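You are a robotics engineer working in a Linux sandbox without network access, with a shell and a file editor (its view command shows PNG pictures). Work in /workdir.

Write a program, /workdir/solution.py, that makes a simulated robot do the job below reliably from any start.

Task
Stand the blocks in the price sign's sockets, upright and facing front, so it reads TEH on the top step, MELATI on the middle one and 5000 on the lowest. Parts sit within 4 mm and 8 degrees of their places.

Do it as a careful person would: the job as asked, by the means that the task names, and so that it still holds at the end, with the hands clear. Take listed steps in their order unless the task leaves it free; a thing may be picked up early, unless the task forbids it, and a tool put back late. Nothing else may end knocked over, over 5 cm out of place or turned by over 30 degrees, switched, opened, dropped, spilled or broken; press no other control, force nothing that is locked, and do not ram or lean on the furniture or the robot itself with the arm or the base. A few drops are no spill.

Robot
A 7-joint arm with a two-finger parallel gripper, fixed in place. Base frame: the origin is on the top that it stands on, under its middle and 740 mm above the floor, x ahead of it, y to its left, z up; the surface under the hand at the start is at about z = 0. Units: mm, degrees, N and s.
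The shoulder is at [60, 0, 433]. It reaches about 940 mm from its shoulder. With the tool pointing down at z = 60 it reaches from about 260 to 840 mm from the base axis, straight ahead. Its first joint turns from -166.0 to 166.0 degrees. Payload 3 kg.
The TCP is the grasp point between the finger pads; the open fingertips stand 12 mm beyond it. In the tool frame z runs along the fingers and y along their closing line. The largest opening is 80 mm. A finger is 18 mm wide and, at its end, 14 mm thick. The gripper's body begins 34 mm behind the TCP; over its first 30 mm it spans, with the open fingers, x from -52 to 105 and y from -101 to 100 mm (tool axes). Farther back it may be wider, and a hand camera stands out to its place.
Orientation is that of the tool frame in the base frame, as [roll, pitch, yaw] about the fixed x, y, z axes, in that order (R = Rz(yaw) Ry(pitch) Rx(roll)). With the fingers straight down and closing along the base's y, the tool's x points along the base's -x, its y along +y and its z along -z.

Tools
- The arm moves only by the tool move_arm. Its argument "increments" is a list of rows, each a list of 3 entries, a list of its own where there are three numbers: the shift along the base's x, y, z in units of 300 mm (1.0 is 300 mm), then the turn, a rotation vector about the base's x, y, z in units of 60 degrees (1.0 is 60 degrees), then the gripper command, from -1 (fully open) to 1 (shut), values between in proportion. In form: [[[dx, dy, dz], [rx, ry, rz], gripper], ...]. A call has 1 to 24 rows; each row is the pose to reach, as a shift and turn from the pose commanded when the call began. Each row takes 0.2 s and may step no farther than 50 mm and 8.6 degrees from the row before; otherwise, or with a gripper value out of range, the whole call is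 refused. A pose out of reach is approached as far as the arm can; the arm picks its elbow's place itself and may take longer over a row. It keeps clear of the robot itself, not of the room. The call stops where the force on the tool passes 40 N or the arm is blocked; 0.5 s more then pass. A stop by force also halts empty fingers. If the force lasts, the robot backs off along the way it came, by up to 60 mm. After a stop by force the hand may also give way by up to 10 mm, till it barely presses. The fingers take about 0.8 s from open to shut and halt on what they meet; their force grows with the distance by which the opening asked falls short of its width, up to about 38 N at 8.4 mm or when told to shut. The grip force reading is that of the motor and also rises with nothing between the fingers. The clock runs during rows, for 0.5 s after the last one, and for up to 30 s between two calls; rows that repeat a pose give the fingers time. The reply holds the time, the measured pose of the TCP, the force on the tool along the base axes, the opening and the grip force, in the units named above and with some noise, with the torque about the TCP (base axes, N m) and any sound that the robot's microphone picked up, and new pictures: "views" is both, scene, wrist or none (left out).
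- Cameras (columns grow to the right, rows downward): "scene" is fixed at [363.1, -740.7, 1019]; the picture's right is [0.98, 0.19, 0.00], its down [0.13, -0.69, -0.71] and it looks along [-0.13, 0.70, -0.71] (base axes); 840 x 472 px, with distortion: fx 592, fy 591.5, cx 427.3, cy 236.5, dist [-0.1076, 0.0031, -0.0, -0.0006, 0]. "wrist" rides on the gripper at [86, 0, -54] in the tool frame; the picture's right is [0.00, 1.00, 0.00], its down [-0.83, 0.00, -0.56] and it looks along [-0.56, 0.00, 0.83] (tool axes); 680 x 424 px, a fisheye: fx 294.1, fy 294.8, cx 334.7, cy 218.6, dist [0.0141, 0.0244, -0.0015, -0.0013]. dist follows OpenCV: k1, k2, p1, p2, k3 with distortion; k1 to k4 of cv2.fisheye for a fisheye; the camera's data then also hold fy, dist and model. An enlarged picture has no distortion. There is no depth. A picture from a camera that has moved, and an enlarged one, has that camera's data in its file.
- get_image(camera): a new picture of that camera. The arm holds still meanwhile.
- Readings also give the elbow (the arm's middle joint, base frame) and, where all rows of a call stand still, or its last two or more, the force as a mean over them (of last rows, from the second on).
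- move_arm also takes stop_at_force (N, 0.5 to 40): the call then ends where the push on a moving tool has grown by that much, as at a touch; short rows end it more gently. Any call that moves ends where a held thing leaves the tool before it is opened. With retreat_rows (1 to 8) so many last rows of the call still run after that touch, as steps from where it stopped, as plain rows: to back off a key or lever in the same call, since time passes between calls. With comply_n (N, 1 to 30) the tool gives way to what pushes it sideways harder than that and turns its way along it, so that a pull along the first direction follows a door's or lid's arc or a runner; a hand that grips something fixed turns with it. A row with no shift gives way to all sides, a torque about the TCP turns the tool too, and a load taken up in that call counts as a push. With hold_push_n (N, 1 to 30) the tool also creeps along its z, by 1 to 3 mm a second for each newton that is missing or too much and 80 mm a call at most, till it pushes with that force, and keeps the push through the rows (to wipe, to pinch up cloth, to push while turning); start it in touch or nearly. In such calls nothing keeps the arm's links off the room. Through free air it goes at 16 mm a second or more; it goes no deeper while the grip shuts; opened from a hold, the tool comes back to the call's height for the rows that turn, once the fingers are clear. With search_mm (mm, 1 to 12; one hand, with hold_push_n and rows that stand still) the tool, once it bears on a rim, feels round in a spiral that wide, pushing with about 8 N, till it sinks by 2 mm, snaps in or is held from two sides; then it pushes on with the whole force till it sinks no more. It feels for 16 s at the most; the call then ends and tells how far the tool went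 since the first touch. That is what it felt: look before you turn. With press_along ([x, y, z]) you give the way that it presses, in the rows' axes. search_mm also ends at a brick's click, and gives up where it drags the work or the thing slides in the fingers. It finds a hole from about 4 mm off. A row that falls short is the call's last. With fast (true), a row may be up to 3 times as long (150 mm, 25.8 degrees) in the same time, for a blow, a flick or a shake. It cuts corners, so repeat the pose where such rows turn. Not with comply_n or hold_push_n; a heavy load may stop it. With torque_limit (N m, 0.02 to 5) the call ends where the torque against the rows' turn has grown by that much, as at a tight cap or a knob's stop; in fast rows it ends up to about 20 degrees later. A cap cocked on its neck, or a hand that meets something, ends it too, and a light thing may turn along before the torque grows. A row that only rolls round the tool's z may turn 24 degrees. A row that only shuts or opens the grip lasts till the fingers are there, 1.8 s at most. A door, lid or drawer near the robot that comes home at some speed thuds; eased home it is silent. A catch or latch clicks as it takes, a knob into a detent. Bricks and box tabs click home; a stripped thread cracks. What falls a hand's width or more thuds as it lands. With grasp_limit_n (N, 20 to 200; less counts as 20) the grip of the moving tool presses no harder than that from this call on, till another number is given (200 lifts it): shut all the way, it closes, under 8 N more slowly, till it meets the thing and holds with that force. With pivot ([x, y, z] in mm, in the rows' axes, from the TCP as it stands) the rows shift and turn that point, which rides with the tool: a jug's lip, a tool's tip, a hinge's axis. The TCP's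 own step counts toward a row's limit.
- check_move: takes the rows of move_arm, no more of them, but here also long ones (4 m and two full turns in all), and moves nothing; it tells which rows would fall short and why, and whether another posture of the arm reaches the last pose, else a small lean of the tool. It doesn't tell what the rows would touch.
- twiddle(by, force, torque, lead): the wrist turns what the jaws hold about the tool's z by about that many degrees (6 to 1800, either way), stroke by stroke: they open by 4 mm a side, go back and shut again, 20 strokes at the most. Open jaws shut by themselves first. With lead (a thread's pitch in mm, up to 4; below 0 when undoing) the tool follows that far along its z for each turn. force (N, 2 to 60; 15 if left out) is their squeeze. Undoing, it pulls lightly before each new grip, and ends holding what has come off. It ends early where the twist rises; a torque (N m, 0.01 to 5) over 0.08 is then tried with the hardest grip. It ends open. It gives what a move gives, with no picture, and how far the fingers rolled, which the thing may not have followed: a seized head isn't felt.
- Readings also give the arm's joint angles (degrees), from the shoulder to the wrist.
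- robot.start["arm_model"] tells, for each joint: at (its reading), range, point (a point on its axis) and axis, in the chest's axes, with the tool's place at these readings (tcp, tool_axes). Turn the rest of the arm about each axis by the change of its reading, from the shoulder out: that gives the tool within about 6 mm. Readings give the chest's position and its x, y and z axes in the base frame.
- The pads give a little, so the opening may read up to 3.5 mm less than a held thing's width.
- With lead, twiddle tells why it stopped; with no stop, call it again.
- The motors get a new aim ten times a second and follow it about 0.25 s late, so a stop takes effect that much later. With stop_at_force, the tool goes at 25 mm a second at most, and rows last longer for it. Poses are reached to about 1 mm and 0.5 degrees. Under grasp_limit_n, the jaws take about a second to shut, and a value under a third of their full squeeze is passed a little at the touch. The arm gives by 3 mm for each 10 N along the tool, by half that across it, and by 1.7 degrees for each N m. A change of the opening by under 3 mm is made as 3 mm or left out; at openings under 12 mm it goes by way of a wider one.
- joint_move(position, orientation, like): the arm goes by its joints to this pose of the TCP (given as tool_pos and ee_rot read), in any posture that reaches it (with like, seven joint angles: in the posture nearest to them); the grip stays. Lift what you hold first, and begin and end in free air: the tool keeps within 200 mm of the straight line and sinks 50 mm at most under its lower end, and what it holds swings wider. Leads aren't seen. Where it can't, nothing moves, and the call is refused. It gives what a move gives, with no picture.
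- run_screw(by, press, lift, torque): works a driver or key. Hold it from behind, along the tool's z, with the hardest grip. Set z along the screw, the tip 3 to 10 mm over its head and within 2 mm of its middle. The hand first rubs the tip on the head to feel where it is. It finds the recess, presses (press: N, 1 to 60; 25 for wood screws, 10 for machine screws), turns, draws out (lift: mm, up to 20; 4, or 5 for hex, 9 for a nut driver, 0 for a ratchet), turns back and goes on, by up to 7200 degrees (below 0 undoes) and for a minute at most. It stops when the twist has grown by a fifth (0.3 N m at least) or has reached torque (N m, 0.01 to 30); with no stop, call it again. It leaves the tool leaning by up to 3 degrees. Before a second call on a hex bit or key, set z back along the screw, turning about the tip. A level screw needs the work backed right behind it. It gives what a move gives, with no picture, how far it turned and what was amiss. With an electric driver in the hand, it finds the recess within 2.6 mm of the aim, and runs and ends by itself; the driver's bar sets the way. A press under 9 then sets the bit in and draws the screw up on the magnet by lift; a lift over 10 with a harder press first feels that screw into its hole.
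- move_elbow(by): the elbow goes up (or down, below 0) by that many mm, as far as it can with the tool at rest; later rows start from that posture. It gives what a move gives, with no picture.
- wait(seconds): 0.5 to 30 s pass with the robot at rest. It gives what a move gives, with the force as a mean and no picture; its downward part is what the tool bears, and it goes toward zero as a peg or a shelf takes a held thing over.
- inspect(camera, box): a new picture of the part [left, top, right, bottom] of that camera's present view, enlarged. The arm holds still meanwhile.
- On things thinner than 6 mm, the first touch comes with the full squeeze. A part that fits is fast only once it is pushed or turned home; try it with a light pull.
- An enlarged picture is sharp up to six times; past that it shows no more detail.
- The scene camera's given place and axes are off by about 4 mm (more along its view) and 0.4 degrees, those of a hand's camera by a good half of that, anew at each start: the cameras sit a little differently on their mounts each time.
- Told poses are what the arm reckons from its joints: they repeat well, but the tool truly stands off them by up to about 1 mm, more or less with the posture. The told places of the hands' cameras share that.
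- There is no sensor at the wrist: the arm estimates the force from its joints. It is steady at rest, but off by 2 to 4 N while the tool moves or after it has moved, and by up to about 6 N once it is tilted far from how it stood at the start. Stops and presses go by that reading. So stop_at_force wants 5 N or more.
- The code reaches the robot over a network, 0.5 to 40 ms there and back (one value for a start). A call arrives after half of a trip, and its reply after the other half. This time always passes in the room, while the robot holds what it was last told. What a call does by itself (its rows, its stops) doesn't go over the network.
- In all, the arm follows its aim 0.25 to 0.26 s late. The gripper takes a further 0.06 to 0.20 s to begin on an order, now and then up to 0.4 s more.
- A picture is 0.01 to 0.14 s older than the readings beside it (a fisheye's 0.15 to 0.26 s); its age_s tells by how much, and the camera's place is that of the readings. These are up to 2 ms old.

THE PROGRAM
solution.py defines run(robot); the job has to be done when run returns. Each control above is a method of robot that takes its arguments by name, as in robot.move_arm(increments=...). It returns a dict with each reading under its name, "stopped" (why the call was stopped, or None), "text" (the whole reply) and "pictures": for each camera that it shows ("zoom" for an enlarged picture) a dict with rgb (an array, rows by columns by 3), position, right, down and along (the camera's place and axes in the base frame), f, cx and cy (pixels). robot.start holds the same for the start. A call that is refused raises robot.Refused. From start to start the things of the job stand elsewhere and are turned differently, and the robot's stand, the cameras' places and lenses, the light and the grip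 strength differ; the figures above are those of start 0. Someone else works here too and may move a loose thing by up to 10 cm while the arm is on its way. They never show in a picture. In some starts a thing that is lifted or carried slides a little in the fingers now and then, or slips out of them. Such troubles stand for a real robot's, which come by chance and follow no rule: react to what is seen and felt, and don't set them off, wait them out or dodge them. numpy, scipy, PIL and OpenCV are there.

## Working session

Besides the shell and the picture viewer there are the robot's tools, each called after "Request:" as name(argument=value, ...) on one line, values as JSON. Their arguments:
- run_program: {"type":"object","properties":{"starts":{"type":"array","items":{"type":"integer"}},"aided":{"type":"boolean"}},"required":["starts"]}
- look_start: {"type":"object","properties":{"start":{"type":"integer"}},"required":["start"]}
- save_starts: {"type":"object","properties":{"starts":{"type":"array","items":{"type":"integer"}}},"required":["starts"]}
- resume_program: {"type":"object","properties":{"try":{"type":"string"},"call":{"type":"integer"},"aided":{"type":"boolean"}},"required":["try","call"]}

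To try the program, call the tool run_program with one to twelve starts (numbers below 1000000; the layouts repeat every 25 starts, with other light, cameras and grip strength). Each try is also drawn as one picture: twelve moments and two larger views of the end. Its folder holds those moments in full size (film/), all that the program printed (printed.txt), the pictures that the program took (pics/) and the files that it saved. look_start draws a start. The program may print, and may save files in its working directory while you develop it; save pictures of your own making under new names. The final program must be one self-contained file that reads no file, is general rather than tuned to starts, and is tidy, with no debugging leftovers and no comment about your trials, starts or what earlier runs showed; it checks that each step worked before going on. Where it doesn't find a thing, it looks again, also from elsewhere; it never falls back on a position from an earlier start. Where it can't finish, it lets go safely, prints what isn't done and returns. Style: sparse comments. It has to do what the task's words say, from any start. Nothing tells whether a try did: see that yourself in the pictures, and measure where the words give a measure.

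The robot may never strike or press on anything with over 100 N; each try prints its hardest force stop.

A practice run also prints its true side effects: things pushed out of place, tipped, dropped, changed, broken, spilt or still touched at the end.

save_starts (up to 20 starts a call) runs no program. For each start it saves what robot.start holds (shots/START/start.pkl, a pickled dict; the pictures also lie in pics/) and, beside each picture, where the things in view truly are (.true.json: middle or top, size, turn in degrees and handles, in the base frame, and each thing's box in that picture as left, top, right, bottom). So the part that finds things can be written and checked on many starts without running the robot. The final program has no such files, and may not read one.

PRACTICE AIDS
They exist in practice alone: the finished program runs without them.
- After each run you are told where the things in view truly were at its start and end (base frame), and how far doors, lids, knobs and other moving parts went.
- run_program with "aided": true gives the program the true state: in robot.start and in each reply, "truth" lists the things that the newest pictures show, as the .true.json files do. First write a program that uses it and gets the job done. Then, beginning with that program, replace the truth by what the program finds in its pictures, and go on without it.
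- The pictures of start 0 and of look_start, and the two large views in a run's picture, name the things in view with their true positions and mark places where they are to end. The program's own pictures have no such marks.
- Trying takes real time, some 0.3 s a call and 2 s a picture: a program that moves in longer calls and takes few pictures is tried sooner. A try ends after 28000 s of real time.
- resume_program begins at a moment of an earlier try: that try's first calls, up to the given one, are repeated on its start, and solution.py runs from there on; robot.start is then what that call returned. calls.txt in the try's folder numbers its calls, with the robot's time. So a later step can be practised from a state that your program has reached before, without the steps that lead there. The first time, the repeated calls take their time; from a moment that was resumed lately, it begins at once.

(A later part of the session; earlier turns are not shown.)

```bash
cd /workdir; cat parts/a_*.py parts/b_*.py
```

```text
"""Sets the letter and number blocks into the sockets of the stepped price sign."""
import functools
import itertools

import cv2
import numpy as np
from scipy.sparse.csgraph import dijkstra
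from scipy.spatial.transform import Rotation

# Frames of blocks and stand: x in reading direction, y to the back, z up. Units: mm, degrees.
ROWS = ("5000", "MELATI", "TEH")  # lowest step first: the palm overhangs the steps above
BLOCK = np.array([15.0, 8.0, 27.0])  # half sizes
SOCKET_DEPTH = 12.0
SOCKET_PITCH = 38.0
STEP_LENGTH, STEP_DEPTH, STEP_TOPS = 250.0, 50.0, (26.0, 58.0, 90.0)
TRAY, TRAY_FLOOR, TRAY_RIM = np.array([120.0, 82.5]), 4.0, 13.0
SOCKETS = [(glyph, row, np.array([(i - (len(word) - 1) / 2) * SOCKET_PITCH,
                                  STEP_DEPTH * row - 58.0, STEP_TOPS[row]]))
           for row, word in enumerate(ROWS) for i, glyph in enumerate(word)]
UP = np.array([0.0, 0.0, 1.0])
CORNERS = np.array(list(itertools.product((-1.0, 1.0), repeat=3)))


class Trouble(Exception):
    """A step didn't work; look again and try anew."""


# ---------------------------------------------------------------- geometry

def rot(axis, degrees):
    angle = np.radians(np.asarray(degrees, float))
    i, j = (axis + 1) % 3, (axis + 2) % 3
    R = np.zeros(angle.shape + (3, 3))
    R[..., axis, axis] = 1
    R[..., i, i] = R[..., j, j] = np.cos(angle)
    R[..., j, i] = np.sin(angle)
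    R[..., i, j] = -np.sin(angle)
    return R


def frame(R=np.eye(3), p=(0, 0, 0)):
    R, p = np.asarray(R, float), np.asarray(p, float)
    T = np.zeros(np.broadcast_shapes(R.shape[:-2], p.shape[:-1]) + (4, 4))
    T[..., :3, :3], T[..., :3, 3], T[..., 3, 3] = R, p, 1
    return T


def inv(T):
    return np.linalg.inv(T)


def apply(T, points):
    return points @ np.swapaxes(T[..., :3, :3], -1, -2) + T[..., None, :3, 3]


def unit(v):
    return v / np.maximum(np.linalg.norm(v, axis=-1, keepdims=True), 1e-9)


def shifted(T, by):
    return frame(T[..., :3, :3], T[..., :3, 3] + by)


def nudged(T, change):
    """T shifted by change[:3] and turned about its own origin by the rotation vector change[3:]."""
    turn = Rotation.from_rotvec(change[..., 3:], degrees=True).as_matrix()
    return frame(turn @ T[..., :3, :3], T[..., :3, 3] + change[..., :3])


def difference(A, B):
    """The change that nudges B to A."""
    turn = Rotation.from_matrix(A[:3, :3] @ B[:3, :3].T).as_rotvec(degrees=True)
    return np.r_[A[:3, 3] - B[:3, 3], turn]


def distance(A, B):
    return np.linalg.norm(A[..., :3, 3] - B[..., :3, 3], axis=-1)


def angle_between(a, b):
    return np.degrees(np.arccos(np.clip((unit(a) * unit(b)).sum(-1), -1, 1)))


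def heading(v):
    return np.degrees(np.arctan2(v[1], v[0]))


def pointing_down(yaw, tilt=0.0, lean=0.0):
    return rot(2, yaw) @ rot(1, 180.0 + np.asarray(tilt)) @ rot(0, lean)


def box(low, high, T=np.eye(4)):
    low, high = np.array(low, float), np.array(high, float)
    return T @ frame(p=(low + high) / 2), np.abs(high - low) / 2


def stack(boxes):
    return (np.array([T for T, _ in boxes]).reshape(-1, 4, 4),
            np.array([half for _, half in boxes]).reshape(-1, 3))


def point_gap(points, T, half):
    local = np.einsum("...ij,...i->...j", T[..., :3, :3], points - T[..., :3, 3])
    over = np.abs(local) - half
    return np.linalg.norm(np.maximum(over, 0), axis=-1) + np.minimum(over.max(-1), 0)


def box_gap(TA, half_a, TB, half_b):
    """Gap between pairs of boxes along their best separating axis."""
    A, B = TA[:, :3, :3].transpose(0, 2, 1), TB[:, :3, :3].transpose(0, 2, 1)
    axes = np.concatenate([A, B, np.cross(A[:, :, None], B[:, None]).reshape(-1, 9, 3)], 1)
    length = np.linalg.norm(axes, axis=-1)
    gap = (np.abs(axes @ (TA[:, :3, 3] - TB[:, :3, 3])[..., None])
           - np.abs(axes @ TA[:, :3, :3]) @ half_a[..., None]
           - np.abs(axes @ TB[:, :3, :3]) @ half_b[..., None])[..., 0]
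    return np.where(length > 0.05, gap / np.maximum(length, 0.05), -np.inf).max(1)


def stand_boxes(T):
    return [box([-STEP_LENGTH / 2, STEP_DEPTH * (row - 1.5), 0],
                [STEP_LENGTH / 2, STEP_DEPTH * (row - 0.5), STEP_TOPS[row]], T) for row in range(3)]


def seat(stand, socket):
    """Pose of a block that stands in this socket."""
    return stand @ frame(p=SOCKETS[socket][2] + (BLOCK[2] - SOCKET_DEPTH) * UP)


# ---------------------------------------------------------------- the robot's body

SHOULDER = np.array([60.0, 0.0, 433.0])
UPPER_ARM = np.array([82.5, 0.0, 316.0])
FOREARM = np.array([-82.5, 0.0, 384.0])
WRIST_TO_TCP = np.array([-88.0, 0.0, 207.0])
JOINT_RANGE = np.array([[-160, 160], [-95, 95], [-160, 160], [42, 171], [-160, 160], [-29, 125], [-204, 114]])
SMOOTH_STEP = np.array([40, 25, 40, 25, 25, 25, 10])
PLATE = box([-204, -136, 0], [144, 216, 100])
POLE = box([-210, 130, 100], [-126, 214, 1500])
TRUNK = box([-60, -90, 100], [150, 90, 500])
TABLE = box([-2000, -2000, -100], [2000, 2000, 0])
BODY_RADII = np.array([32, 68, 62, 60, 60, 60, 60, 60, 60])
ARM_RADII = np.array([62, 62, 62, 60, 50, 35, 35, 50, 50, 48, 45])
OPEN = 80.0


def hand_boxes(opening):
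    boxes = []
    for side in (1, -1):
        inner = side * opening / 2
        boxes += [box([-9, inner, -12], [9, inner + side * 14, 12]),
                  box([-11, inner + side * 2, -34], [11, inner + side * 27, -12])]
    return boxes + [box([-23, -101, -60], [23, 101, -34]), box([-32, -103, -112], [32, 103, -60]),
                    box([-52, -17, -82], [-28, 17, -45]), box([30, -7, -100], [90, 7, -68]),
                    box([-12, -13, -23], [12, 13, 0], frame(rot(1, -34), [86, 0, -54])),
                    box([-55, -104, -150], [55, 104, -112])]


def forward(q):
    """Tool pose, and the centres of balls that cover the trunk and the outer arm."""
    R1 = rot(2, q[..., 0])
    R3 = R1 @ rot(1, q[..., 1]) @ rot(2, q[..., 2])
    R5 = R3 @ rot(1, q[..., 3]) @ rot(2, q[..., 4])
    R6 = R5 @ rot(1, q[..., 5])
    elbow = SHOULDER + R3 @ UPPER_ARM
    wrist = elbow + R3 @ rot(1, q[..., 3]) @ FOREARM
    body = np.stack([SHOULDER + R @ np.array(v, float) for R, v in (
        (rot(2, 0 * q[..., 0]), [50, 0, -248]), (R1, [0, 0, -290]), (R1, [0, 0, -215]), (R1, [0, 0, -140]),
        (R1, [0, -40, -70]), (R1, [0, -65, 0]), (R1, [0, 65, 0]), (R3, [0, 0, 100]), (R3, [0, 0, 190]))], -2)
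    arm = np.stack([origin + R @ np.array(v, float) for origin, R, v in (
        (elbow, R3, [0, 55, 0]), (elbow, R3, [0, -55, 0]), (wrist, R5, [0, 0, -300]), (wrist, R5, [0, 0, -220]),
        (wrist, R5, [0, 45, -160]), (wrist, R5, [0, 80, -110]), (wrist, R5, [0, 90, -60]), (wrist, R5, [0, 75, 0]),
        (wrist, R5, [0, 0, 0]), (wrist, R6, [-88, 0, -35]), (wrist, R6, [-88, 0, 40]))], -2)
    return frame(R6 @ rot(2, q[..., 6]), wrist + R6 @ WRIST_TO_TCP), body, arm


def postures(T):
    """Joint angles that reach T, for a sweep of the last joint."""
    q7 = np.arange(JOINT_RANGE[6, 0], JOINT_RANGE[6, 1], 3.0)
    R6 = T[:3, :3] @ rot(2, -q7)
    reach = T[:3, 3] - R6 @ WRIST_TO_TCP - SHOULDER
    reach6 = np.einsum("nij,ni->nj", R6, reach)
    a, b = np.linalg.norm(UPPER_ARM), np.linalg.norm(FOREARM)
    straight = angle_between(UPPER_ARM, FOREARM)
    with np.errstate(invalid="ignore"):
        q4 = straight + np.degrees(np.arccos(((reach ** 2).sum(1) - a * a - b * b) / (2 * a * b)))
        reach4 = rot(1, -q4) @ UPPER_ARM + FOREARM
        spread = np.arccos(reach4[:, 2] / np.hypot(reach6[:, 0], reach6[:, 2]))
    found = []
    for wrist, shoulder in itertools.product((1, -1), repeat=2):
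        q6 = (np.degrees(wrist * spread - np.arctan2(reach6[:, 0], reach6[:, 2])) + 180) % 360 - 180
        reach5 = np.einsum("nij,nj->ni", rot(1, q6), reach6)
        q5 = (heading(reach4.T) - heading(reach5.T) + 180) % 360 - 180
        R3 = shoulder * R6 @ rot(1, -q6) @ rot(2, -q5) @ rot(1, -q4)
        q2 = shoulder * np.degrees(np.arccos(np.clip(shoulder * R3[:, 2, 2], -1, 1)))
        found.append(np.c_[heading(R3[:, :2, 2].T), q2, heading([-R3[:, 2, 0], R3[:, 2, 1]]), q4, q5, q6, q7])
    q = np.vstack(found)
    return q[((q >= JOINT_RANGE[:, 0]) & (q <= JOINT_RANGE[:, 1])).all(1)]


def awkwardness(q):
    room = np.minimum(q - JOINT_RANGE[:, 0], JOINT_RANGE[:, 1] - q)
    return (3 * np.maximum(10 - room, 0).sum(-1) + 0.3 * np.abs(q[..., 2]) + 0.3 * np.abs(q[..., 4])
            + np.maximum(-q[..., 1] - 20, 0))


class Space:
    """Obstacles as boxes, and ways among them for the hand with what it holds."""

    FAR = 30.0

    def __init__(self, obstacles, opening, held=None):
        self.obstacles = stack(obstacles)
        self.hand = stack(hand_boxes(opening) + ([] if held is None else [(held, BLOCK)]))

    def hand_gap(self, T):
        parts, halves = T[:, None] @ self.hand[0], self.hand[1]
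        rough = point_gap(parts[:, :, None, :3, 3], *self.obstacles) - np.linalg.norm(halves, axis=1)[:, None]
        i, j, k = np.nonzero(rough < self.FAR)
        gap = np.full(len(T), self.FAR)
        np.minimum.at(gap, i, box_gap(parts[i, j], halves[j], self.obstacles[0][k], self.obstacles[1][k]))
        return gap

    def arm_gap(self, q):
        T, body, arm = forward(q)
        room = point_gap(arm[:, :, None], *self.obstacles).min(2) - ARM_RADII - 10
        hand = point_gap(body[:, :, None], (T[:, None] @ self.hand[0])[:, None], self.hand[1]).min(2) - BODY_RADII
        own = np.linalg.norm(body[:, :, None] - arm[:, None, 4:], axis=-1) - BODY_RADII[:, None] - ARM_RADII[4:]
        return np.minimum.reduce([room.min(1), hand.min(1) - 25, own.min((1, 2)) - 22, arm[:, 0, 2] - 380])

    def posture(self, poses, near):
        """Cost and joint angles at the first pose from which the arm gets smoothly through the others."""
        q = cost = None
        for T in poses[::-1]:
            later, later_cost, q = q, cost, postures(T)
            gap = self.arm_gap(q)
            q, gap = q[gap > 3], gap[gap > 3]
            if not len(q):
                return np.inf, None
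            cost = awkwardness(q) + 2 * np.maximum(25 - gap, 0)
            if later is not None:
                step = np.abs(q[:, None] - later)
                onward = np.where((step < SMOOTH_STEP).all(-1), later_cost + 2 * step[..., 6], np.inf)
                cost = np.maximum(cost, onward.min(1))
        cost += 0.25 * np.linalg.norm(q - near, axis=1)
        return cost.min(), q[cost.argmin()] if np.isfinite(cost.min()) else None

    def hop_is_clear(self, a, b, margin):
        q = np.linspace(a, b, int(np.abs(b - a).max() / 2.5) + 3)
        T = forward(q)[0]
        p = T[:, :3, 3]
        astray = np.linalg.norm(p - np.linspace(p[0], p[-1], len(p)), axis=1).max()
        if astray > 150 or p[:, 2].min() < min(p[0, 2], p[-1, 2]) - 35:
            return False
        if angle_between(T[:, :3, 2], -UP).max() > angle_between(T[[0, -1], :3, 2], -UP).max() + 25:
            return False
        gap = np.minimum(self.hand_gap(T), self.arm_gap(q))
        need = np.minimum(gap[0] - 4 + 0.1 * distance(T, T[0]), gap[-1] - 4 + 0.1 * distance(T, T[-1]))
        return bool((gap >= np.minimum(need, margin)).all())

    def route(self, a, b, margin, visited=()):
        """Postures to go through from a to b, found lazily in a graph of raised and of visited postures."""
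        if self.hop_is_clear(a, b, margin):
            return [b]
        nodes = [a, b, *visited]
        for share, rise, radius in itertools.product((0, 0.25, 0.5, 0.75, 1), (25, 70, 150), (0, 340, 420)):
            q = a + share * (b - a)
            T = forward(q)[0]
            radial = (T[:3, 3] - SHOULDER) * [1, 1, 0]
            level = np.interp(share, [0, 1], forward(np.array([a, b]))[0][:, 2, 3])
            T = shifted(T, (level + rise - T[2, 3]) * UP + (radius > 0) * (radius * unit(radial) - radial))
            options = postures(T)
            gap = np.minimum(self.arm_gap(options), self.hand_gap(T[None]))
            cost = np.where(gap > 12, np.linalg.norm(options - q, axis=1) + 5 * np.maximum(20 - gap, 0), np.inf)
            if np.isfinite(cost).any():
                nodes += [options[i] for i in {cost.argmin(), (cost + 10 * awkwardness(options)).argmin()}]
        nodes = np.array(nodes)
        length = np.linalg.norm(nodes[:, None] - nodes, axis=-1) + 20
        checked = set()
        while True:
            way = [1]
            before = dijkstra(length, indices=0, return_predecessors=True)[1]
            while way[0] > 0:
                way.insert(0, before[way[0]])
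            if way[0] < 0:
                return None
            for i, j in zip(way, way[1:]):
                if (i, j) not in checked and not self.hop_is_clear(nodes[i], nodes[j], margin):
                    length[i, j] = 0
                    break
                checked.add((i, j))
            else:
                return list(nodes[way[1:]])
```

```bash
cd /workdir; cat parts/e_*.py parts/f_*.py
```

```text
# ---------------------------------------------------------------- moving, gripping and looking

LEVEL = 155.0  # the hand travels above this, clear of anything that may stand or be put on the table
EVERYTHING = box([-2000, -2000, 0], [2000, 2000, LEVEL - 15])
TOUCH = 9.0


def closing_axis(in_hand):
    return np.abs(in_hand[1, :3]).argmax()


def squared(in_hand):
    """The pose that a block takes between shut jaws."""
    face = in_hand[:3, closing_axis(in_hand)]
    turn = np.degrees(np.cross(face * np.sign(face[1]), [0, 1, 0]))
    return nudged(in_hand, np.r_[0, -in_hand[1, 3], 0, turn])


class Arm:
    def __init__(self, robot):
        self.robot, self.state = robot, robot.start
        self.aim, self.opening, self.trail = self.pose, OPEN, []
        self.held = self.in_hand = self.as_picked = self.perch = None
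        picture = robot.start["pictures"]["wrist"]
        self.camera, self.reseat = inv(self.pose) @ told_pose(picture), np.eye(4)
        self.tint = table_tint(picture, self.boxes()[4])

    @property
    def pose(self):
        return frame(Rotation.from_euler("xyz", self.state["ee_rot"], degrees=True).as_matrix(), self.state["tool_pos"])

    @property
    def joints(self):
        return np.array(self.state["joint angles"])

    def space(self, obstacles):
        return Space(obstacles, self.state["grip_width"], self.in_hand if self.held else None)

    def boxes(self):
        """Fingers, palm and what they hold."""
        parts = hand_boxes(self.state["grip_width"])[:5] + ([(self.in_hand, BLOCK)] if self.held else [])
        return [(self.pose @ T, half) for T, half in parts]

    def grips(self, in_hand):
        return abs(self.state["grip_width"] + 0.5 - 2 * BLOCK[closing_axis(in_hand)]) < 3.5

    def took(self, reply, aim):
        """Takes in the reply to a move, and tells whether the hand got where it should."""
        self.state = reply
        arrived = not reply["stopped"] and (np.abs(difference(self.pose, aim)) < 7).all()
        self.aim = aim if arrived else self.pose
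        if self.held and not self.grips(self.in_hand):
            self.held = None
            raise Trouble("the block has slipped out of the fingers")
        return arrived

    def rows(self, change, shares, **options):
        increments = [[(change[:3] * share / 300).tolist(), (change[3:] * share / 60).tolist(), 1 - self.opening / 40]
                      for share in shares]
        return self.took(self.robot.move_arm(increments=increments, **options), nudged(self.aim, change))

    def line(self, T, step=25.0, **options):
        change = difference(T, self.aim)
        count = int(min(max(np.linalg.norm(change[:3]) / step, np.linalg.norm(change[3:]) / 6) + 1, 24))
        return self.rows(change, np.arange(1, count + 1) / count, **options)

    def glide(self, T):
        """Goes straight through free air."""
        if not self.line(T):
            raise Trouble("the hand was held back")
        if distance(self.pose, T) > 2:
            self.aim = self.pose

    def feel_for_hole(self):
        self.rows(np.zeros(6), [0, 0], hold_push_n=8, search_mm=4, press_along=[0, 0, -1])
        self.aim = self.pose

    def grip(self, opening):
        if opening != self.opening:
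            self.opening, self.held = opening, None
            self.rows(np.zeros(6), [0])

    def hop(self, q, splits=3):
        T, halfway = forward(q)[0], (self.joints + q) / 2
        try:
            reply = self.robot.joint_move(position=T[:3, 3].tolist(), like=q.tolist(), orientation=Rotation.from_matrix(
                T[:3, :3]).as_euler("xyz", degrees=True).tolist())
        except self.robot.Refused:
            if not splits:
                raise Trouble("the arm refuses the way") from None
            self.hop(halfway, splits - 1)
            return self.hop(q, splits - 1)
        if not self.took(reply, T):
            raise Trouble("the arm was stopped on its way")

    def travel(self, q, room):
        space = self.space(room + [EVERYTHING])
        way = space.route(self.joints, q, 18, self.trail[-15:]) or space.route(self.joints, q, 8, self.trail[-60:])
        if way is None:
            raise Trouble("there is no clear way")
        self.trail += way
        for posture in way:
            self.hop(posture)

    def descend(self, T, force=TOUCH, step=25.0):
        """Feels its way down to T, and remembers the way back."""
        if self.perch is None:
            self.perch = self.aim
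        return self.line(T, step, stop_at_force=force)

    def rise(self, way=UP):
        """Goes back up to the level of travel."""
        if self.perch is not None:
            self.glide(shifted(self.aim, way * max(self.perch[2, 3] - self.aim[2, 3], 0) / way[2]))
            self.perch = None

    def look(self, between_fingers=False):
        self.rows(np.zeros(6), [0], views="wrist")
        masked = self.boxes()[4:5] if between_fingers else self.boxes()
        return View(self.state["pictures"]["wrist"], self.reseat, self.tint, masked)

    def zoom(self, view, points):
        """An enlarged part of the view just taken, round these points."""
        pixels, size = view.project(points), np.array(view.rgb.shape[1::-1])
        half = np.clip(np.ptp(pixels, axis=0) / 2 + 10, 60, size / 2)
        middle = np.clip((pixels.min(0) + pixels.max(0)) / 2, half, size - half)
        reply = self.robot.inspect(camera="wrist", box=np.r_[middle - half, middle + half].astype(int).tolist())
        return View(reply["pictures"]["zoom"], self.reseat, self.tint, self.boxes())

    def track_held(self, view, others):
        """Measures how the held block lies in the fingers; tells whether that is about as it was."""
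        before = self.in_hand
        self.in_hand = inv(self.pose) @ find_held(view, self.pose @ self.as_picked, self.pose @ before,
                                                  closing_axis(before), self.held.material, others)
        return (np.abs(difference(self.in_hand, before)) < 3).all()


def find_held(view, picked, last_seen, axis, material, others):
    """Pose of a block between the jaws, where it may slide and turn; a change has to show clearly."""
    closing = np.eye(3)[axis]
    slide, turn = np.r_[1 - closing, 0, 0, 0], np.r_[0, 0, 0, closing]

    def score(T, width=0.6):
        swing = angle_between(T[..., :3, axis - 1], picked[:3, axis - 1])
        return (evidence([view], CLOSE_BLOCK, T, material, others, width).mean(-1)
                - 0.006 * distance(T, picked) - 0.003 * swing)

    best = max((fit([view], CLOSE_BLOCK, T, material, others, [1.5, 1.5, 1.5, 0, 0, 0], (3, 2, 1.5, 1.2))
                for T in (picked, last_seen)), key=score)
    centred = shifted(picked, picked[:3, axis] * ((best - picked)[:3, 3] @ picked[:3, axis]))
    steps = np.random.default_rng(0).normal(size=(3000, 6)) * (7 * slide + 12 * turn)
    moved = anneal(score, centred @ nudged(np.eye(4), steps), 1.5 * slide + 3 * turn, 1.8)
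    moved = fit([view], CLOSE_BLOCK, moved, material, others, 1.5 * slide + 3 * turn, (1.5, 1.2, 1.2))
    if score(moved) > max(score(best) + 0.12, 0.45):
        best = moved
    shifts = apply(best, CORNERS * BLOCK) - apply(picked, CORNERS * BLOCK)
    noise = np.array([1.8, 1.8, 3.8]) * (1 if np.allclose(last_seen, picked) else 0.5)
    return best if (np.abs(shifts) > noise).any() else picked


# ---------------------------------------------------------------- planning

def all_grasps():
    """Tool poses in a block's frame, with their closing axis, a number for their direction, and a cost."""
    offsets = [np.unique(np.r_[side, np.negative(side)])
               for side in ((0, 6, 12, 18), (0, 6.5, 9, 11), (0, 8, 15, 21, 24))]
    pad = np.array(list(itertools.product(np.linspace(-8, 8, 9), [0], np.linspace(-11, 11, 12))))
    grasps = []
    for number, (axis, side, angle) in enumerate(itertools.product(range(3), (1, -1), range(0, 360, 10))):
        y, z = side * np.eye(3)[axis], rot(axis, angle)[:, axis - 1]
        places = np.array(list(itertools.product(*[[0] if i == axis else offsets[i] for i in range(3)])))
        poses = frame(np.array([np.cross(y, z), y, z]).T, places)
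        hold = (np.abs(apply(poses, pad)) <= BLOCK).all(-1).mean(-1)
        cost = 50 * (1 - hold) + 0.7 * np.abs(places @ np.cross(y, z)) + 0.1 * (places @ z) + 15 * (axis != 1)
        grasps += [(T, axis, number, c) for T, c, h in zip(poses, cost, hold) if h > 0.3]
    return [np.array(column) for column in zip(*grasps)]


GRASPS, GRASP_AXES, GRASP_DIRECTIONS, GRASP_COSTS = all_grasps()
PLAYS = {16.0: 0, 7.0: 25}  # how much wider than the block the jaws open, and its cost
RELEASE = 8.0
SHORT = 5.0  # where the palm has no room, a block is let go this much short of the socket's floor
RESTS = np.array([np.eye(3), rot(1, 90), rot(1, -90), rot(0, 90), rot(0, -90), rot(0, 180)])


def way_up(tool):
    """The steepest direction in which open jaws leave a block without touching it."""
    return unit(UP - tool[..., :3, 1] * tool[..., 2:3, 1])


def perch_over(tool, in_hand, way):
    """The pose from which the hand comes down to this one, with itself and the block above LEVEL."""
    parts, halves = stack(hand_boxes(OPEN) + [(in_hand, BLOCK)])
    lowest = apply(tool @ parts, CORNERS * halves[:, None])[..., 2].min()
    return shifted(tool, way * max(LEVEL - lowest, 30) / way[2])


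def slant_cost(tools):
    tilt = angle_between(tools[..., :3, 2], -UP)
    return np.where((tilt < 72) & (np.abs(tools[..., 2, 1]) < 0.65), 0.7 * tilt, np.inf)


def turns_needed(T, block):
    """How often a block at T has to be tipped over till it stands the right way up."""
    upward = T[2, 2] if block.glyph else abs(T[2, 2])
    return 0 if upward > 0.8 else 2 if upward < -0.8 else 1


class Planner:
    """Chooses grasps and places for one block in the scene as it is now."""

    def __init__(self, scene, block, joints, failures):
        self.scene, self.block, self.joints, self.failures = scene, block, joints, failures
        self.obstacles = scene.obstacles(block)
        self.known = {}

    def clearance_cost(self, tools, ways, axes, play, extra=()):
        gap = np.where(np.isfinite(slant_cost(tools)), Space.FAR, -1)
        for axis, height in itertools.product(np.unique(axes), (0, 12, 28, 50, 85)):
            chosen = (axes == axis) & (gap > 1.5)
            space = Space(self.obstacles + list(extra), 2 * BLOCK[axis] + play)
            gap[chosen] = np.minimum(gap[chosen], space.hand_gap(shifted(tools[chosen], height * ways[chosen])))
        cost = slant_cost(tools) + 8 * np.maximum(5.5 - gap, 0)
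        for failure in self.failures:
            cost += 40 * ((distance(tools, failure) < 30) & (np.abs(tools - failure)[:, :3, :3].max((1, 2)) < 0.25))
        return np.where(gap > 1.5, cost, np.inf)

    def reach(self, tool, in_hand, way, near):
        """Cost and joint angles of the perch from which the arm gets down to this pose."""
        perch = perch_over(tool, in_hand, way)
        effort, q = Space(self.obstacles, 40).posture([perch, (perch + tool) / 2, tool], near)
        return 0.4 * effort, q

    def pick_costs(self, source, grasps, axes):
        tools = source @ grasps
        misses = sum((distance(tools, T) < 40) & (np.abs(tools[:, :3, 1] @ T[:3, 1]) > 0.9) for T in self.failures)
        barred = np.where(misses >= 2, np.inf, 0)
        return [barred + penalty + self.clearance_cost(tools, way_up(tools), axes, play, [(source, BLOCK)])
                for play, penalty in PLAYS.items()]

    def place_costs(self, target, grasps, axes):
        ways, in_socket = np.tile(UP, (len(grasps), 1)), target[2, 3] > BLOCK[2] + 1
        return [6 * short + self.clearance_cost(shifted(target @ grasps, short * UP), ways, axes, RELEASE)
                for short in (0, SHORT * in_socket)]

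    def cached(self, costs, pose, chosen):
        known = self.known.setdefault((costs, pose.tobytes()), np.full((2, len(GRASPS)), np.nan))
        new = chosen[np.isnan(known[0, chosen])]
        known[:, new] = costs(pose, GRASPS[new], GRASP_AXES[new])
        return known

    def carries(self, source, target):
        """Yields cost, grasp, play and perch for each direction of grasp that takes the block from source to target."""
        rough = GRASP_COSTS + slant_cost(source @ GRASPS) + slant_cost(target @ GRASPS)
        order = np.argsort(rough)[:np.isfinite(rough).sum()]
        done = set()
        for chunk in np.array_split(order, len(order) // 400 + 1):
            placing = self.cached(self.place_costs, target, chunk).min(0)
            chunk = chunk[np.isfinite(placing[chunk])]
            picking = self.cached(self.pick_costs, source, chunk)
            for cost, i in sorted(zip((GRASP_COSTS + placing + picking.min(0))[chunk], chunk)):
                if np.isfinite(cost) and GRASP_DIRECTIONS[i] not in done:
                    done.add(GRASP_DIRECTIONS[i])
                    G = GRASPS[i]
                    pick, q = self.reach(source @ G, inv(G), way_up(source @ G), self.joints)
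                    place = np.inf if q is None else self.reach(target @ G, inv(G), UP, q)[0]
                    if np.isfinite(place):
                        yield cost + pick + place, G, list(PLAYS)[picking[:, i].argmin()], q

    def carry(self, source, target, choices=8):
        return min(itertools.islice(self.carries(source, target), choices), key=lambda plan: plan[0], default=None)

    def is_tight(self, target):
        """Whether a block can't be put here by its front and back, so that its neighbours have to wait."""
        by_faces = np.nonzero((GRASP_AXES == 1) & (slant_cost(target @ GRASPS) < 25))[0]
        costs = (GRASP_COSTS + self.cached(self.place_costs, target, by_faces).min(0))[by_faces]
        return all(self.reach(target @ G, inv(G), UP, self.joints)[1] is None
                   for G in GRASPS[by_faces[np.argsort(costs)[:np.isfinite(costs).sum()]]])

    def spots(self):
        """A few bare places on the table with room for the hand round them."""
        cells = GRID[::4, ::4][cv2.erode(self.scene.bare.astype(np.uint8), disc(6))[::4, ::4] > 0]
        room = point_gap(cells[:, None] + 10 * UP, *stack([part for part in self.obstacles if part is not TABLE])).min(1)
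        cost = (0.3 * np.abs(np.linalg.norm((cells - SHOULDER)[:, :2], axis=1) - 480) + 0.6 * np.maximum(170 - room, 0)
                + 0.1 * np.linalg.norm(cells - self.scene.stand[:3, 3], axis=1) + 0.5 * np.maximum(60 - cells[:, 0], 0))
        cost[(room < 55) | (self.scene.inside(cells) < 70)] = np.inf
        spots = []
        while len(spots) < 3 and np.isfinite(cost).any():
            spots.append(cells[cost.argmin()])
            cost[np.linalg.norm(cells - spots[-1], axis=1) < 130] = np.inf
        return spots

    def rests(self, source, turns):
        """Poses on the table that leave this many tips to do, the least turned from source first."""
        poses = []
        for spot in self.spots():
            swing = rot(2, heading(spot - SHOULDER) - heading(source[:3, 3] - SHOULDER)) @ source[:3, :3]
            here = [frame(rot(2, yaw) @ R, spot + UP * (np.abs(R[2]) @ BLOCK)) for R in RESTS for yaw in range(0, 360, 45)]
            poses += sorted((T for T in here if turns_needed(T, self.block) == turns),
                            key=lambda T: -(T[:3, :3] * swing).sum())
        return poses

    def leads_on(self, rest, seats):
        """Whether the block can be stood up from this rest, and then taken to one of these seats, if any."""
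        turns = turns_needed(rest, self.block)
        if turns:
            return any(self.carry(rest, T, 1) and self.leads_on(T, seats) for T in self.rests(rest, turns - 1)[:8])
        return not seats or any(self.carry(rest, T, 1) for T in seats)

    def by_way_of_table(self, seats):
        """The carry to a place on the table from which the block gets farther, and that place."""
        source = self.block.pose
        for turns in range(turns_needed(source, self.block) + 1):
            for rest in self.rests(source, turns):
                if self.carry(source, rest, 1) and self.leads_on(rest, seats):
                    return self.carry(source, rest), rest
        return None, None

    def put(self, in_hand, targets):
        """The first of these places that the block can go to as it is held, and the perch over it."""
        for target in targets:
            if np.isfinite(self.place_costs(target, inv(in_hand)[None], closing_axis(in_hand)[None])).any():
                q = self.reach(target @ inv(in_hand), in_hand, UP, self.joints)[1]
                if q is not None:
                    return target, q
        return None, None


def viewpoint(arm, scene, target, facings, eyes):
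    """Joint angles for a picture of the target from about one of these directions, and away from these eyes."""
    yaw, tilt, lean, bearing, span = np.array(list(itertools.product(
        range(0, 360, 15), range(-36, 40, 12), (-20, 0, 20), (-22, 0, 22), (240, 290, 350))), float).T
    R = pointing_down(yaw, tilt, lean)
    sight = (R @ arm.camera[:3, :3] @ rot(1, bearing) @ rot(0, 9))[:, :, 2]
    eye = target - sight * span[:, None]
    tools = frame(R, eye - R @ arm.camera[:3, 3])
    cost = (2 * np.min([angle_between(-sight, facing) for facing in facings], axis=0)
            + 0.3 * np.abs(tilt) + 0.6 * np.abs(lean) + 0.4 * np.abs(bearing) + 0.2 * np.abs(span - 270))
    cost += 80 * hidden(eye, target, [part for part in scene.solids() if point_gap(target, *part) > 3])
    for used in eyes:
        cost += 50 * (np.linalg.norm(eye - used, axis=1) < 90)
    order = np.argsort(cost)[:2500]
    space, best = arm.space(scene.room + [EVERYTHING]), (np.inf, None)
    for i in order[space.hand_gap(tools[order]) > 15]:
        if cost[i] + 30 > best[0]:
            break
        effort, q = space.posture([tools[i]], arm.joints)
        best = min(best, (cost[i] + 0.5 * effort, q), key=lambda option: option[0])
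    return best[1]
```

```bash
cd /workdir; cat parts/g_*.py
```

```text
# ---------------------------------------------------------------- the job

# Poses for pictures of the whole table: bearings, tilt, radius and height. Later ones serve when a thing isn't found.
OVERVIEWS = [((60, 0, -60), 15, 370, 430), ((80, 30, -25, -80), 30, 380, 400), ((70, 15, -35, -85), 5, 350, 450)]
OVER_SOCKET = SOCKET_DEPTH + 12.0
SEATING_FORCE = 18.0
SOCKET_ATTEMPTS = 4  # before a block is set down and gripped anew
MOST_TROUBLES = 20


class Job:
    def __init__(self, robot):
        self.robot, self.arm = robot, Arm(robot)
        self.scene, self.views, self.stand_last_seen = None, [], []
        self.failures = []  # tool poses at which something went wrong
        self.tight, self.given_up = [], set()
        self.surveys_in_vain = 0
        self.attempts = 0  # to get rid of the held block
        self.rest = None  # where the held block is to be set down, if not in a socket

    # ------------------------------------------------------------ looking

    def survey(self):
        """Finds everything anew."""
        arm = self.arm
        arm.rise()
        if not arm.held:
            arm.grip(OPEN)
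        room = self.scene.room if self.scene else [PLATE, POLE, TABLE]
        bearings, tilt, radius, height = OVERVIEWS[self.surveys_in_vain % len(OVERVIEWS)]
        self.views = []
        for bearing in bearings[::1 if arm.pose[1, 3] > 0 else -1]:
            T = frame(pointing_down(bearing, tilt), SHOULDER * [1, 1, 0] + rot(2, bearing) @ [radius, 0, height])
            q = arm.space(room).posture([T], arm.joints)[1]
            if q is not None:
                arm.travel(q, room)
                self.views.append(arm.look())
        overviews = list(self.views)
        self.scene = scene = Scene(overviews, self.stand_last_seen)
        self.measure_stand()
        scene.find_trays_and_clutter(self.views)
        self.examine(apply(scene.stand, CORNERS * [130, 80, 65] + 65 * UP))
        self.find_blocks(overviews)
        self.read_blocks()
        scene.find_trays_and_clutter(self.views)
        self.find_tight_sockets()

    def look_at(self, target, facings):
        q = viewpoint(self.arm, self.scene, target, facings, [view.eye for view in self.views])
        if q is not None:
            self.arm.travel(q, self.scene.room)
            self.views.append(self.arm.look())
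        return q is not None

    def measure_stand(self):
        """Looks at the stand from the side and the front; that also shows how the camera really sits on the hand."""
        scene = self.scene
        x, y, _, centre = scene.stand[:3].T
        for facings in ([x + 2 * UP, -x + 2 * UP], [-y + 1.1 * UP]):
            self.look_at(centre + 65 * UP, facings)
        T = calibrate(self.views, settle(self.views, STAND_SHAPE, [scene.stand], "stand"))
        if any(evidence([view], STAND_SHAPE, T, "stand", [], 2)[:2].min() < SURE_OF_STAND for view in self.views[-2:]):
            raise Trouble("the pictures of the stand don't agree")
        scene.stand, self.stand_last_seen, self.arm.reseat = T, [T], self.views[0].reseat

    def examine(self, region):
        """Enlarges this region of the last picture, and further where a block's face is still too small to read."""
        scene, wide, zoomed = self.scene, self.views[-1], []
        while region is not None:
            view = self.arm.zoom(wide, region)
            scene.add_blocks(view, [earlier for earlier in self.views if earlier is not wide])
            for block in scene.blocks:
                block.read(view, scene.solids(block))
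            self.views.append(view)
            spots = [T[:3, 3] for block in scene.blocks if not block.glyph for T in block.fronts()
                     if front_detail(wide, T, scene.solids(block)) > 0.25]
            spots = [spot for spot in spots if all(np.linalg.norm(spot - seen) > 20 for seen in zoomed)]
            zoomed += spots[:1]
            region = spots[0] + 35 * CORNERS if spots else None

    def find_blocks(self, overviews):
        """Has a close look at each patch in a block's colour that is still unexplained."""
        scene, visited = self.scene, []
        while len(scene.blocks) + bool(self.arm.held) < len(SOCKETS) and len(visited) < 8:
            spots = [view.at_height(pixel, 35) for view in overviews for pixel, _ in scene.strays(view)]
            spots = [spot for spot in spots if sum(np.linalg.norm(spot - seen) < 45 for seen in visited) == 0]
            if not spots:
                return
            trays = [T for T in scene.trays if all(np.linalg.norm(T[:3, 3] + 35 * UP - seen) > 1 for seen in visited)
                     and any(point_gap(spot - 35 * UP, T, np.r_[TRAY, 1]) < 5 for spot in spots)]
            if trays:
                T = min(trays, key=lambda T: distance(T, self.arm.pose))
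                side = -T[:3, 1] * np.sign(T[:3, 1] @ (T[:3, 3] - SHOULDER))
                facing, half = side + 1.3 * UP, [135, 85, 35]
            else:
                T, half = frame(p=spots[0] - 35 * UP), [80, 80, 50]
                facing = -scene.stand[:3, 1] + 2 * UP
            visited.append(T[:3, 3] + 35 * UP)
            if self.look_at(visited[-1], [facing]):
                self.examine(apply(T, CORNERS * half + 35 * UP))

    def read_blocks(self):
        """Looks at each unread block from up to three sides, from the robot's first."""
        visited = []
        while True:
            options = []
            for block in self.scene.blocks:
                spot = block.pose[:3, 3]
                visits = sum(np.linalg.norm(spot - seen) < 15 for seen in visited)
                fronts = [-T[:3, 1] for T in block.fronts() if T[2, 1] < 0.35]
                fronts.sort(key=lambda front: front @ (spot - SHOULDER))
                if not block.glyph and fronts and visits < 3:
                    options.append((spot, fronts[visits % len(fronts)]))
            if not options:
                return
            spot, front = options[0]
            visited.append(spot)
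            if self.look_at(spot, [front + 0.9 * UP]):
                self.examine(spot + 45 * CORNERS)

    # ------------------------------------------------------------ handling

    def pick(self, block, plan):
        arm, scene = self.arm, self.scene
        _, grasp, play, q = plan
        arm.grip(2 * BLOCK[closing_axis(inv(grasp))] + play)
        self.failures.append(block.pose @ grasp)
        arm.travel(q, scene.room)
        if not scene.refit(block, [arm.look()], CLOSE_BLOCK):
            raise Trouble("a block is no longer where it was")
        tool = block.pose @ grasp
        if not arm.descend(tool) or distance(arm.pose, tool) > 3:
            raise Trouble("the hand met something on its way to a block")
        opening, in_hand = arm.opening, squared(inv(arm.pose) @ block.pose)
        arm.grip(0)
        if not arm.grips(in_hand):
            arm.grip(opening)
            raise Trouble("the fingers missed a block")
        self.failures.pop()
        arm.held, arm.in_hand, arm.as_picked, self.attempts = block, in_hand, in_hand, 0
        scene.blocks.remove(block)
        arm.rise(way_up(tool))

    def insert(self, socket):
        """Lowers the held block into the socket and lets go, unless it has slid in the fingers."""
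        arm, scene = self.arm, self.scene

        def tool(height):
            return shifted(seat(scene.stand, socket) @ inv(arm.in_hand), height * UP)

        def height_left():
            return arm.pose[2, 3] - tool(0)[2, 3]

        for low in (False, True):  # the stand is measured best from above, the block against the stand
            if low and not arm.descend(tool(OVER_SOCKET)):
                raise Trouble("the block met something on its way to the socket")
            view = arm.look(between_fingers=True)
            unmoved = arm.track_held(view, scene.solids()) if low or self.attempts <= 2 else True
            scene.check_stand(view, arm.boxes(), whole=not low)
            if not unmoved:
                return
        gaps = Space(scene.obstacles(), arm.state["grip_width"]).hand_gap(np.array([tool(0), tool(SHORT)]))
        short = gaps[0] < min(gaps[1] - 1, 3)
        arm.descend(tool(SOCKET_DEPTH + 5))
        arm.descend(tool(SHORT if short else -1.5), SEATING_FORCE, step=4)
        if (SHORT + 2 if short else 3.5) < height_left() < SOCKET_DEPTH + 4:
            arm.feel_for_hole()
        if height_left() > SHORT + 3:
            raise Trouble("the block doesn't go into its socket")
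        self.let_go(seat(scene.stand, socket), press=height_left() > 2.5)

    def let_go(self, target, press=False):
        """Opens, rises, and checks that the block stays at the target."""
        arm, block = self.arm, self.arm.held
        arm.grip(2 * BLOCK[closing_axis(arm.in_hand)] + RELEASE)
        block.pose = target
        self.scene.blocks.append(block)
        if press:
            self.press_home(target)
        arm.rise()
        view = arm.look()
        if self.scene.socket_of(block) is not None:  # feeling for the socket may have shifted the stand
            self.scene.check_stand(view, arm.boxes(), whole=True)
        if not self.scene.refit(block, [view], CLOSE_BLOCK):
            raise Trouble("a block didn't stay where it was put")

    def press_home(self, target):
        """Follows the block down with the shut fingertips, in case it has stuck on the way."""
        arm = self.arm
        tips = apply(frame(arm.aim[:3, :3]), CORNERS * [9, 0, 12])
        tip = tips[tips[:, 2] < tips[:, 2].min() + 1].mean(0)
        touching = frame(arm.aim[:3, :3], target[:3, 3] + BLOCK[2] * UP - tip)
        arm.glide(shifted(arm.aim, (touching[2, 3] + SHORT + 8 - arm.aim[2, 3]) * UP))
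        arm.grip(0)
        arm.glide(shifted(touching, (SHORT + 8) * UP))
        arm.descend(shifted(touching, 1.5 * UP), step=1.5)

    def put(self):
        """Takes the held block to its socket if it can go there, or else to the table."""
        arm, scene, block = self.arm, self.scene, self.arm.held
        self.attempts += 1
        planner = self.planner(block)
        sockets = self.sockets_for(block) if self.attempts <= SOCKET_ATTEMPTS else []
        seats = [seat(scene.stand, k) for k in sockets]
        rests = (T for turns in range(3) for T in planner.rests(arm.pose @ arm.in_hand, turns))
        target, q = planner.put(arm.in_hand, itertools.chain(seats if self.rest is None else [self.rest], rests))
        if target is None:
            raise Trouble("there is no place for the block as it is held")
        socket = next((k for k, T in zip(sockets, seats) if T is target), None)
        self.failures.append(target @ inv(arm.in_hand))
        arm.travel(q, scene.room)
        if socket is None:
            self.set_down(target)
        else:
            self.insert(socket)
        self.failures.pop()
        arm.rise()

    def set_down(self, target):
        """Sets the held block on the table, unless it has slid in the fingers; in the end, as it comes."""
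        arm, insist = self.arm, self.attempts > SOCKET_ATTEMPTS + 1
        if not arm.track_held(arm.look(between_fingers=True), self.scene.solids()) and not insist:
            return
        tool = target @ inv(arm.in_hand)
        if arm.descend(shifted(tool, 3 * UP)):
            arm.descend(shifted(tool, -6 * UP), force=6, step=2)
        if arm.pose[2, 3] > tool[2, 3] + (40 if insist else 7):
            raise Trouble("the block met something on its way to the table")
        self.let_go(target)
        self.views = [arm.look()]
        self.read_blocks()

    # ------------------------------------------------------------ choosing

    def planner(self, block):
        return Planner(self.scene, block, self.arm.joints, self.failures)

    def find_tight_sockets(self):
        planner = Planner(self.scene, None, self.arm.joints, [])
        planner.obstacles = self.scene.room + stand_boxes(self.scene.stand)
        self.tight = [k for k in self.unfilled() if planner.is_tight(seat(self.scene.stand, k))]

    def unfilled(self):
        filled = {self.scene.socket_of(block) for block in self.scene.blocks} if self.scene else set()
        return [k for k in range(len(SOCKETS)) if k not in filled]

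    def due(self):
        """The empty sockets of the lowest unfinished step; the tight ones alone, if there are such."""
        sockets = [k for k in self.unfilled() if k not in self.given_up]
        sockets = [k for k in sockets if SOCKETS[k][1] == SOCKETS[sockets[0]][1]]
        return [k for k in sockets if k in self.tight] or sockets

    def in_the_way(self, socket, without=None):
        T = seat(self.scene.stand, socket)
        return [block for block in self.scene.blocks if block is not without
                and min(gap_to(shifted(T, height * UP), [(block.pose, BLOCK)]) for height in (0, 50)) < 2.5]

    def sockets_for(self, block):
        return [k for k in self.due() if SOCKETS[k][0] == block.glyph and not self.in_the_way(k, block)]

    def fetch_for_socket(self, blocks):
        for k in self.due():
            plans = [(plan, block) for block in blocks if k in self.sockets_for(block)
                     for plan in [self.planner(block).carry(block.pose, seat(self.scene.stand, k))] if plan]
            if plans:
                plan, block = min(plans, key=lambda option: option[0][0])
                self.rest = None
                self.pick(block, plan)
                return True
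        return False

    def fetch_for_table(self, blocks):
        for block in blocks:
            seats = [seat(self.scene.stand, k) for k in self.sockets_for(block)]
            plan, self.rest = self.planner(block).by_way_of_table(seats)
            if plan:
                self.pick(block, plan)
                return True
        return False

    def fetch(self, spare_room=20):
        """Picks up the block that helps most; tells whether there was one."""
        scene = self.scene
        loose = [block for block in scene.blocks if scene.socket_of(block) is None]
        materials = [material_of(SOCKETS[k][0]) for k in self.due()]
        fallen = [block for block in loose if scene.on_stand(block)]
        needed = [block for block in loose if block not in fallen and self.sockets_for(block)]
        unread = [block for block in loose if block not in fallen and not block.glyph and block.material in materials]
        wanted = fallen + needed + unread
        spans = {block: min((distance(block.pose, other.pose) for other in wanted), default=0) for block in loose}
        near = sorted((block for block in loose if 0 < spans[block] < 120), key=spans.get)
        if any(self.fetch_for_socket(blocks) or self.fetch_for_table(blocks) for blocks in (fallen, needed + unread + near)):
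            return True
        if not (wanted and scene.clutter and spare_room):
            return False
        scene.clutter = [(T, half - spare_room) for T, half in scene.clutter]  # the cloth's boxes are generous
        return self.fetch(0)

    def work(self):
        """Goes on till a fresh survey shows nothing left that can be done."""
        stale, troubles = True, 0
        for _ in range(120):
            try:
                surveyed = stale
                if stale:
                    self.survey()
                    stale = False
                if self.arm.held:
                    self.put()
                elif self.due() and self.fetch():
                    self.surveys_in_vain = 0
                elif not self.due() and surveyed:
                    return
                else:
                    stale, self.failures = True, []
                    self.surveys_in_vain += surveyed
                    if self.surveys_in_vain >= len(OVERVIEWS):
                        self.given_up.update(self.due())
                        self.surveys_in_vain = 0
            except (Trouble, self.robot.Refused) as trouble:
                print(f"Looking again: {trouble}.")
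                self.surveys_in_vain += stale
                stale, troubles = True, troubles + 1
                if troubles > MOST_TROUBLES:
                    return

    def finish(self):
        """Sets down what is still held, lifts the hand clear and tells what isn't done."""
        arm = self.arm
        try:
            arm.rise()
            if arm.held:
                planner = self.planner(arm.held)
                target, q = planner.put(arm.in_hand, [T for turns in range(3) for T in planner.rests(arm.pose, turns)])
                if q is not None:
                    arm.travel(q, self.scene.room)
                arm.descend(shifted(arm.aim, -arm.aim[2, 3] * UP))
                arm.grip(arm.state["grip_width"] + RELEASE)
                arm.rise()
        except (Trouble, self.robot.Refused) as trouble:
            print(f"While clearing up: {trouble}.")
        missing = [f"{SOCKETS[k][0]} of {ROWS[SOCKETS[k][1]]}" for k in self.unfilled()]
        print("Not done: " + ", ".join(missing) + "." if missing else "The sign reads " + " ".join(ROWS[::-1]) + ".")


def run(robot):
    job = Job(robot)
    job.work()
    job.finish()
```

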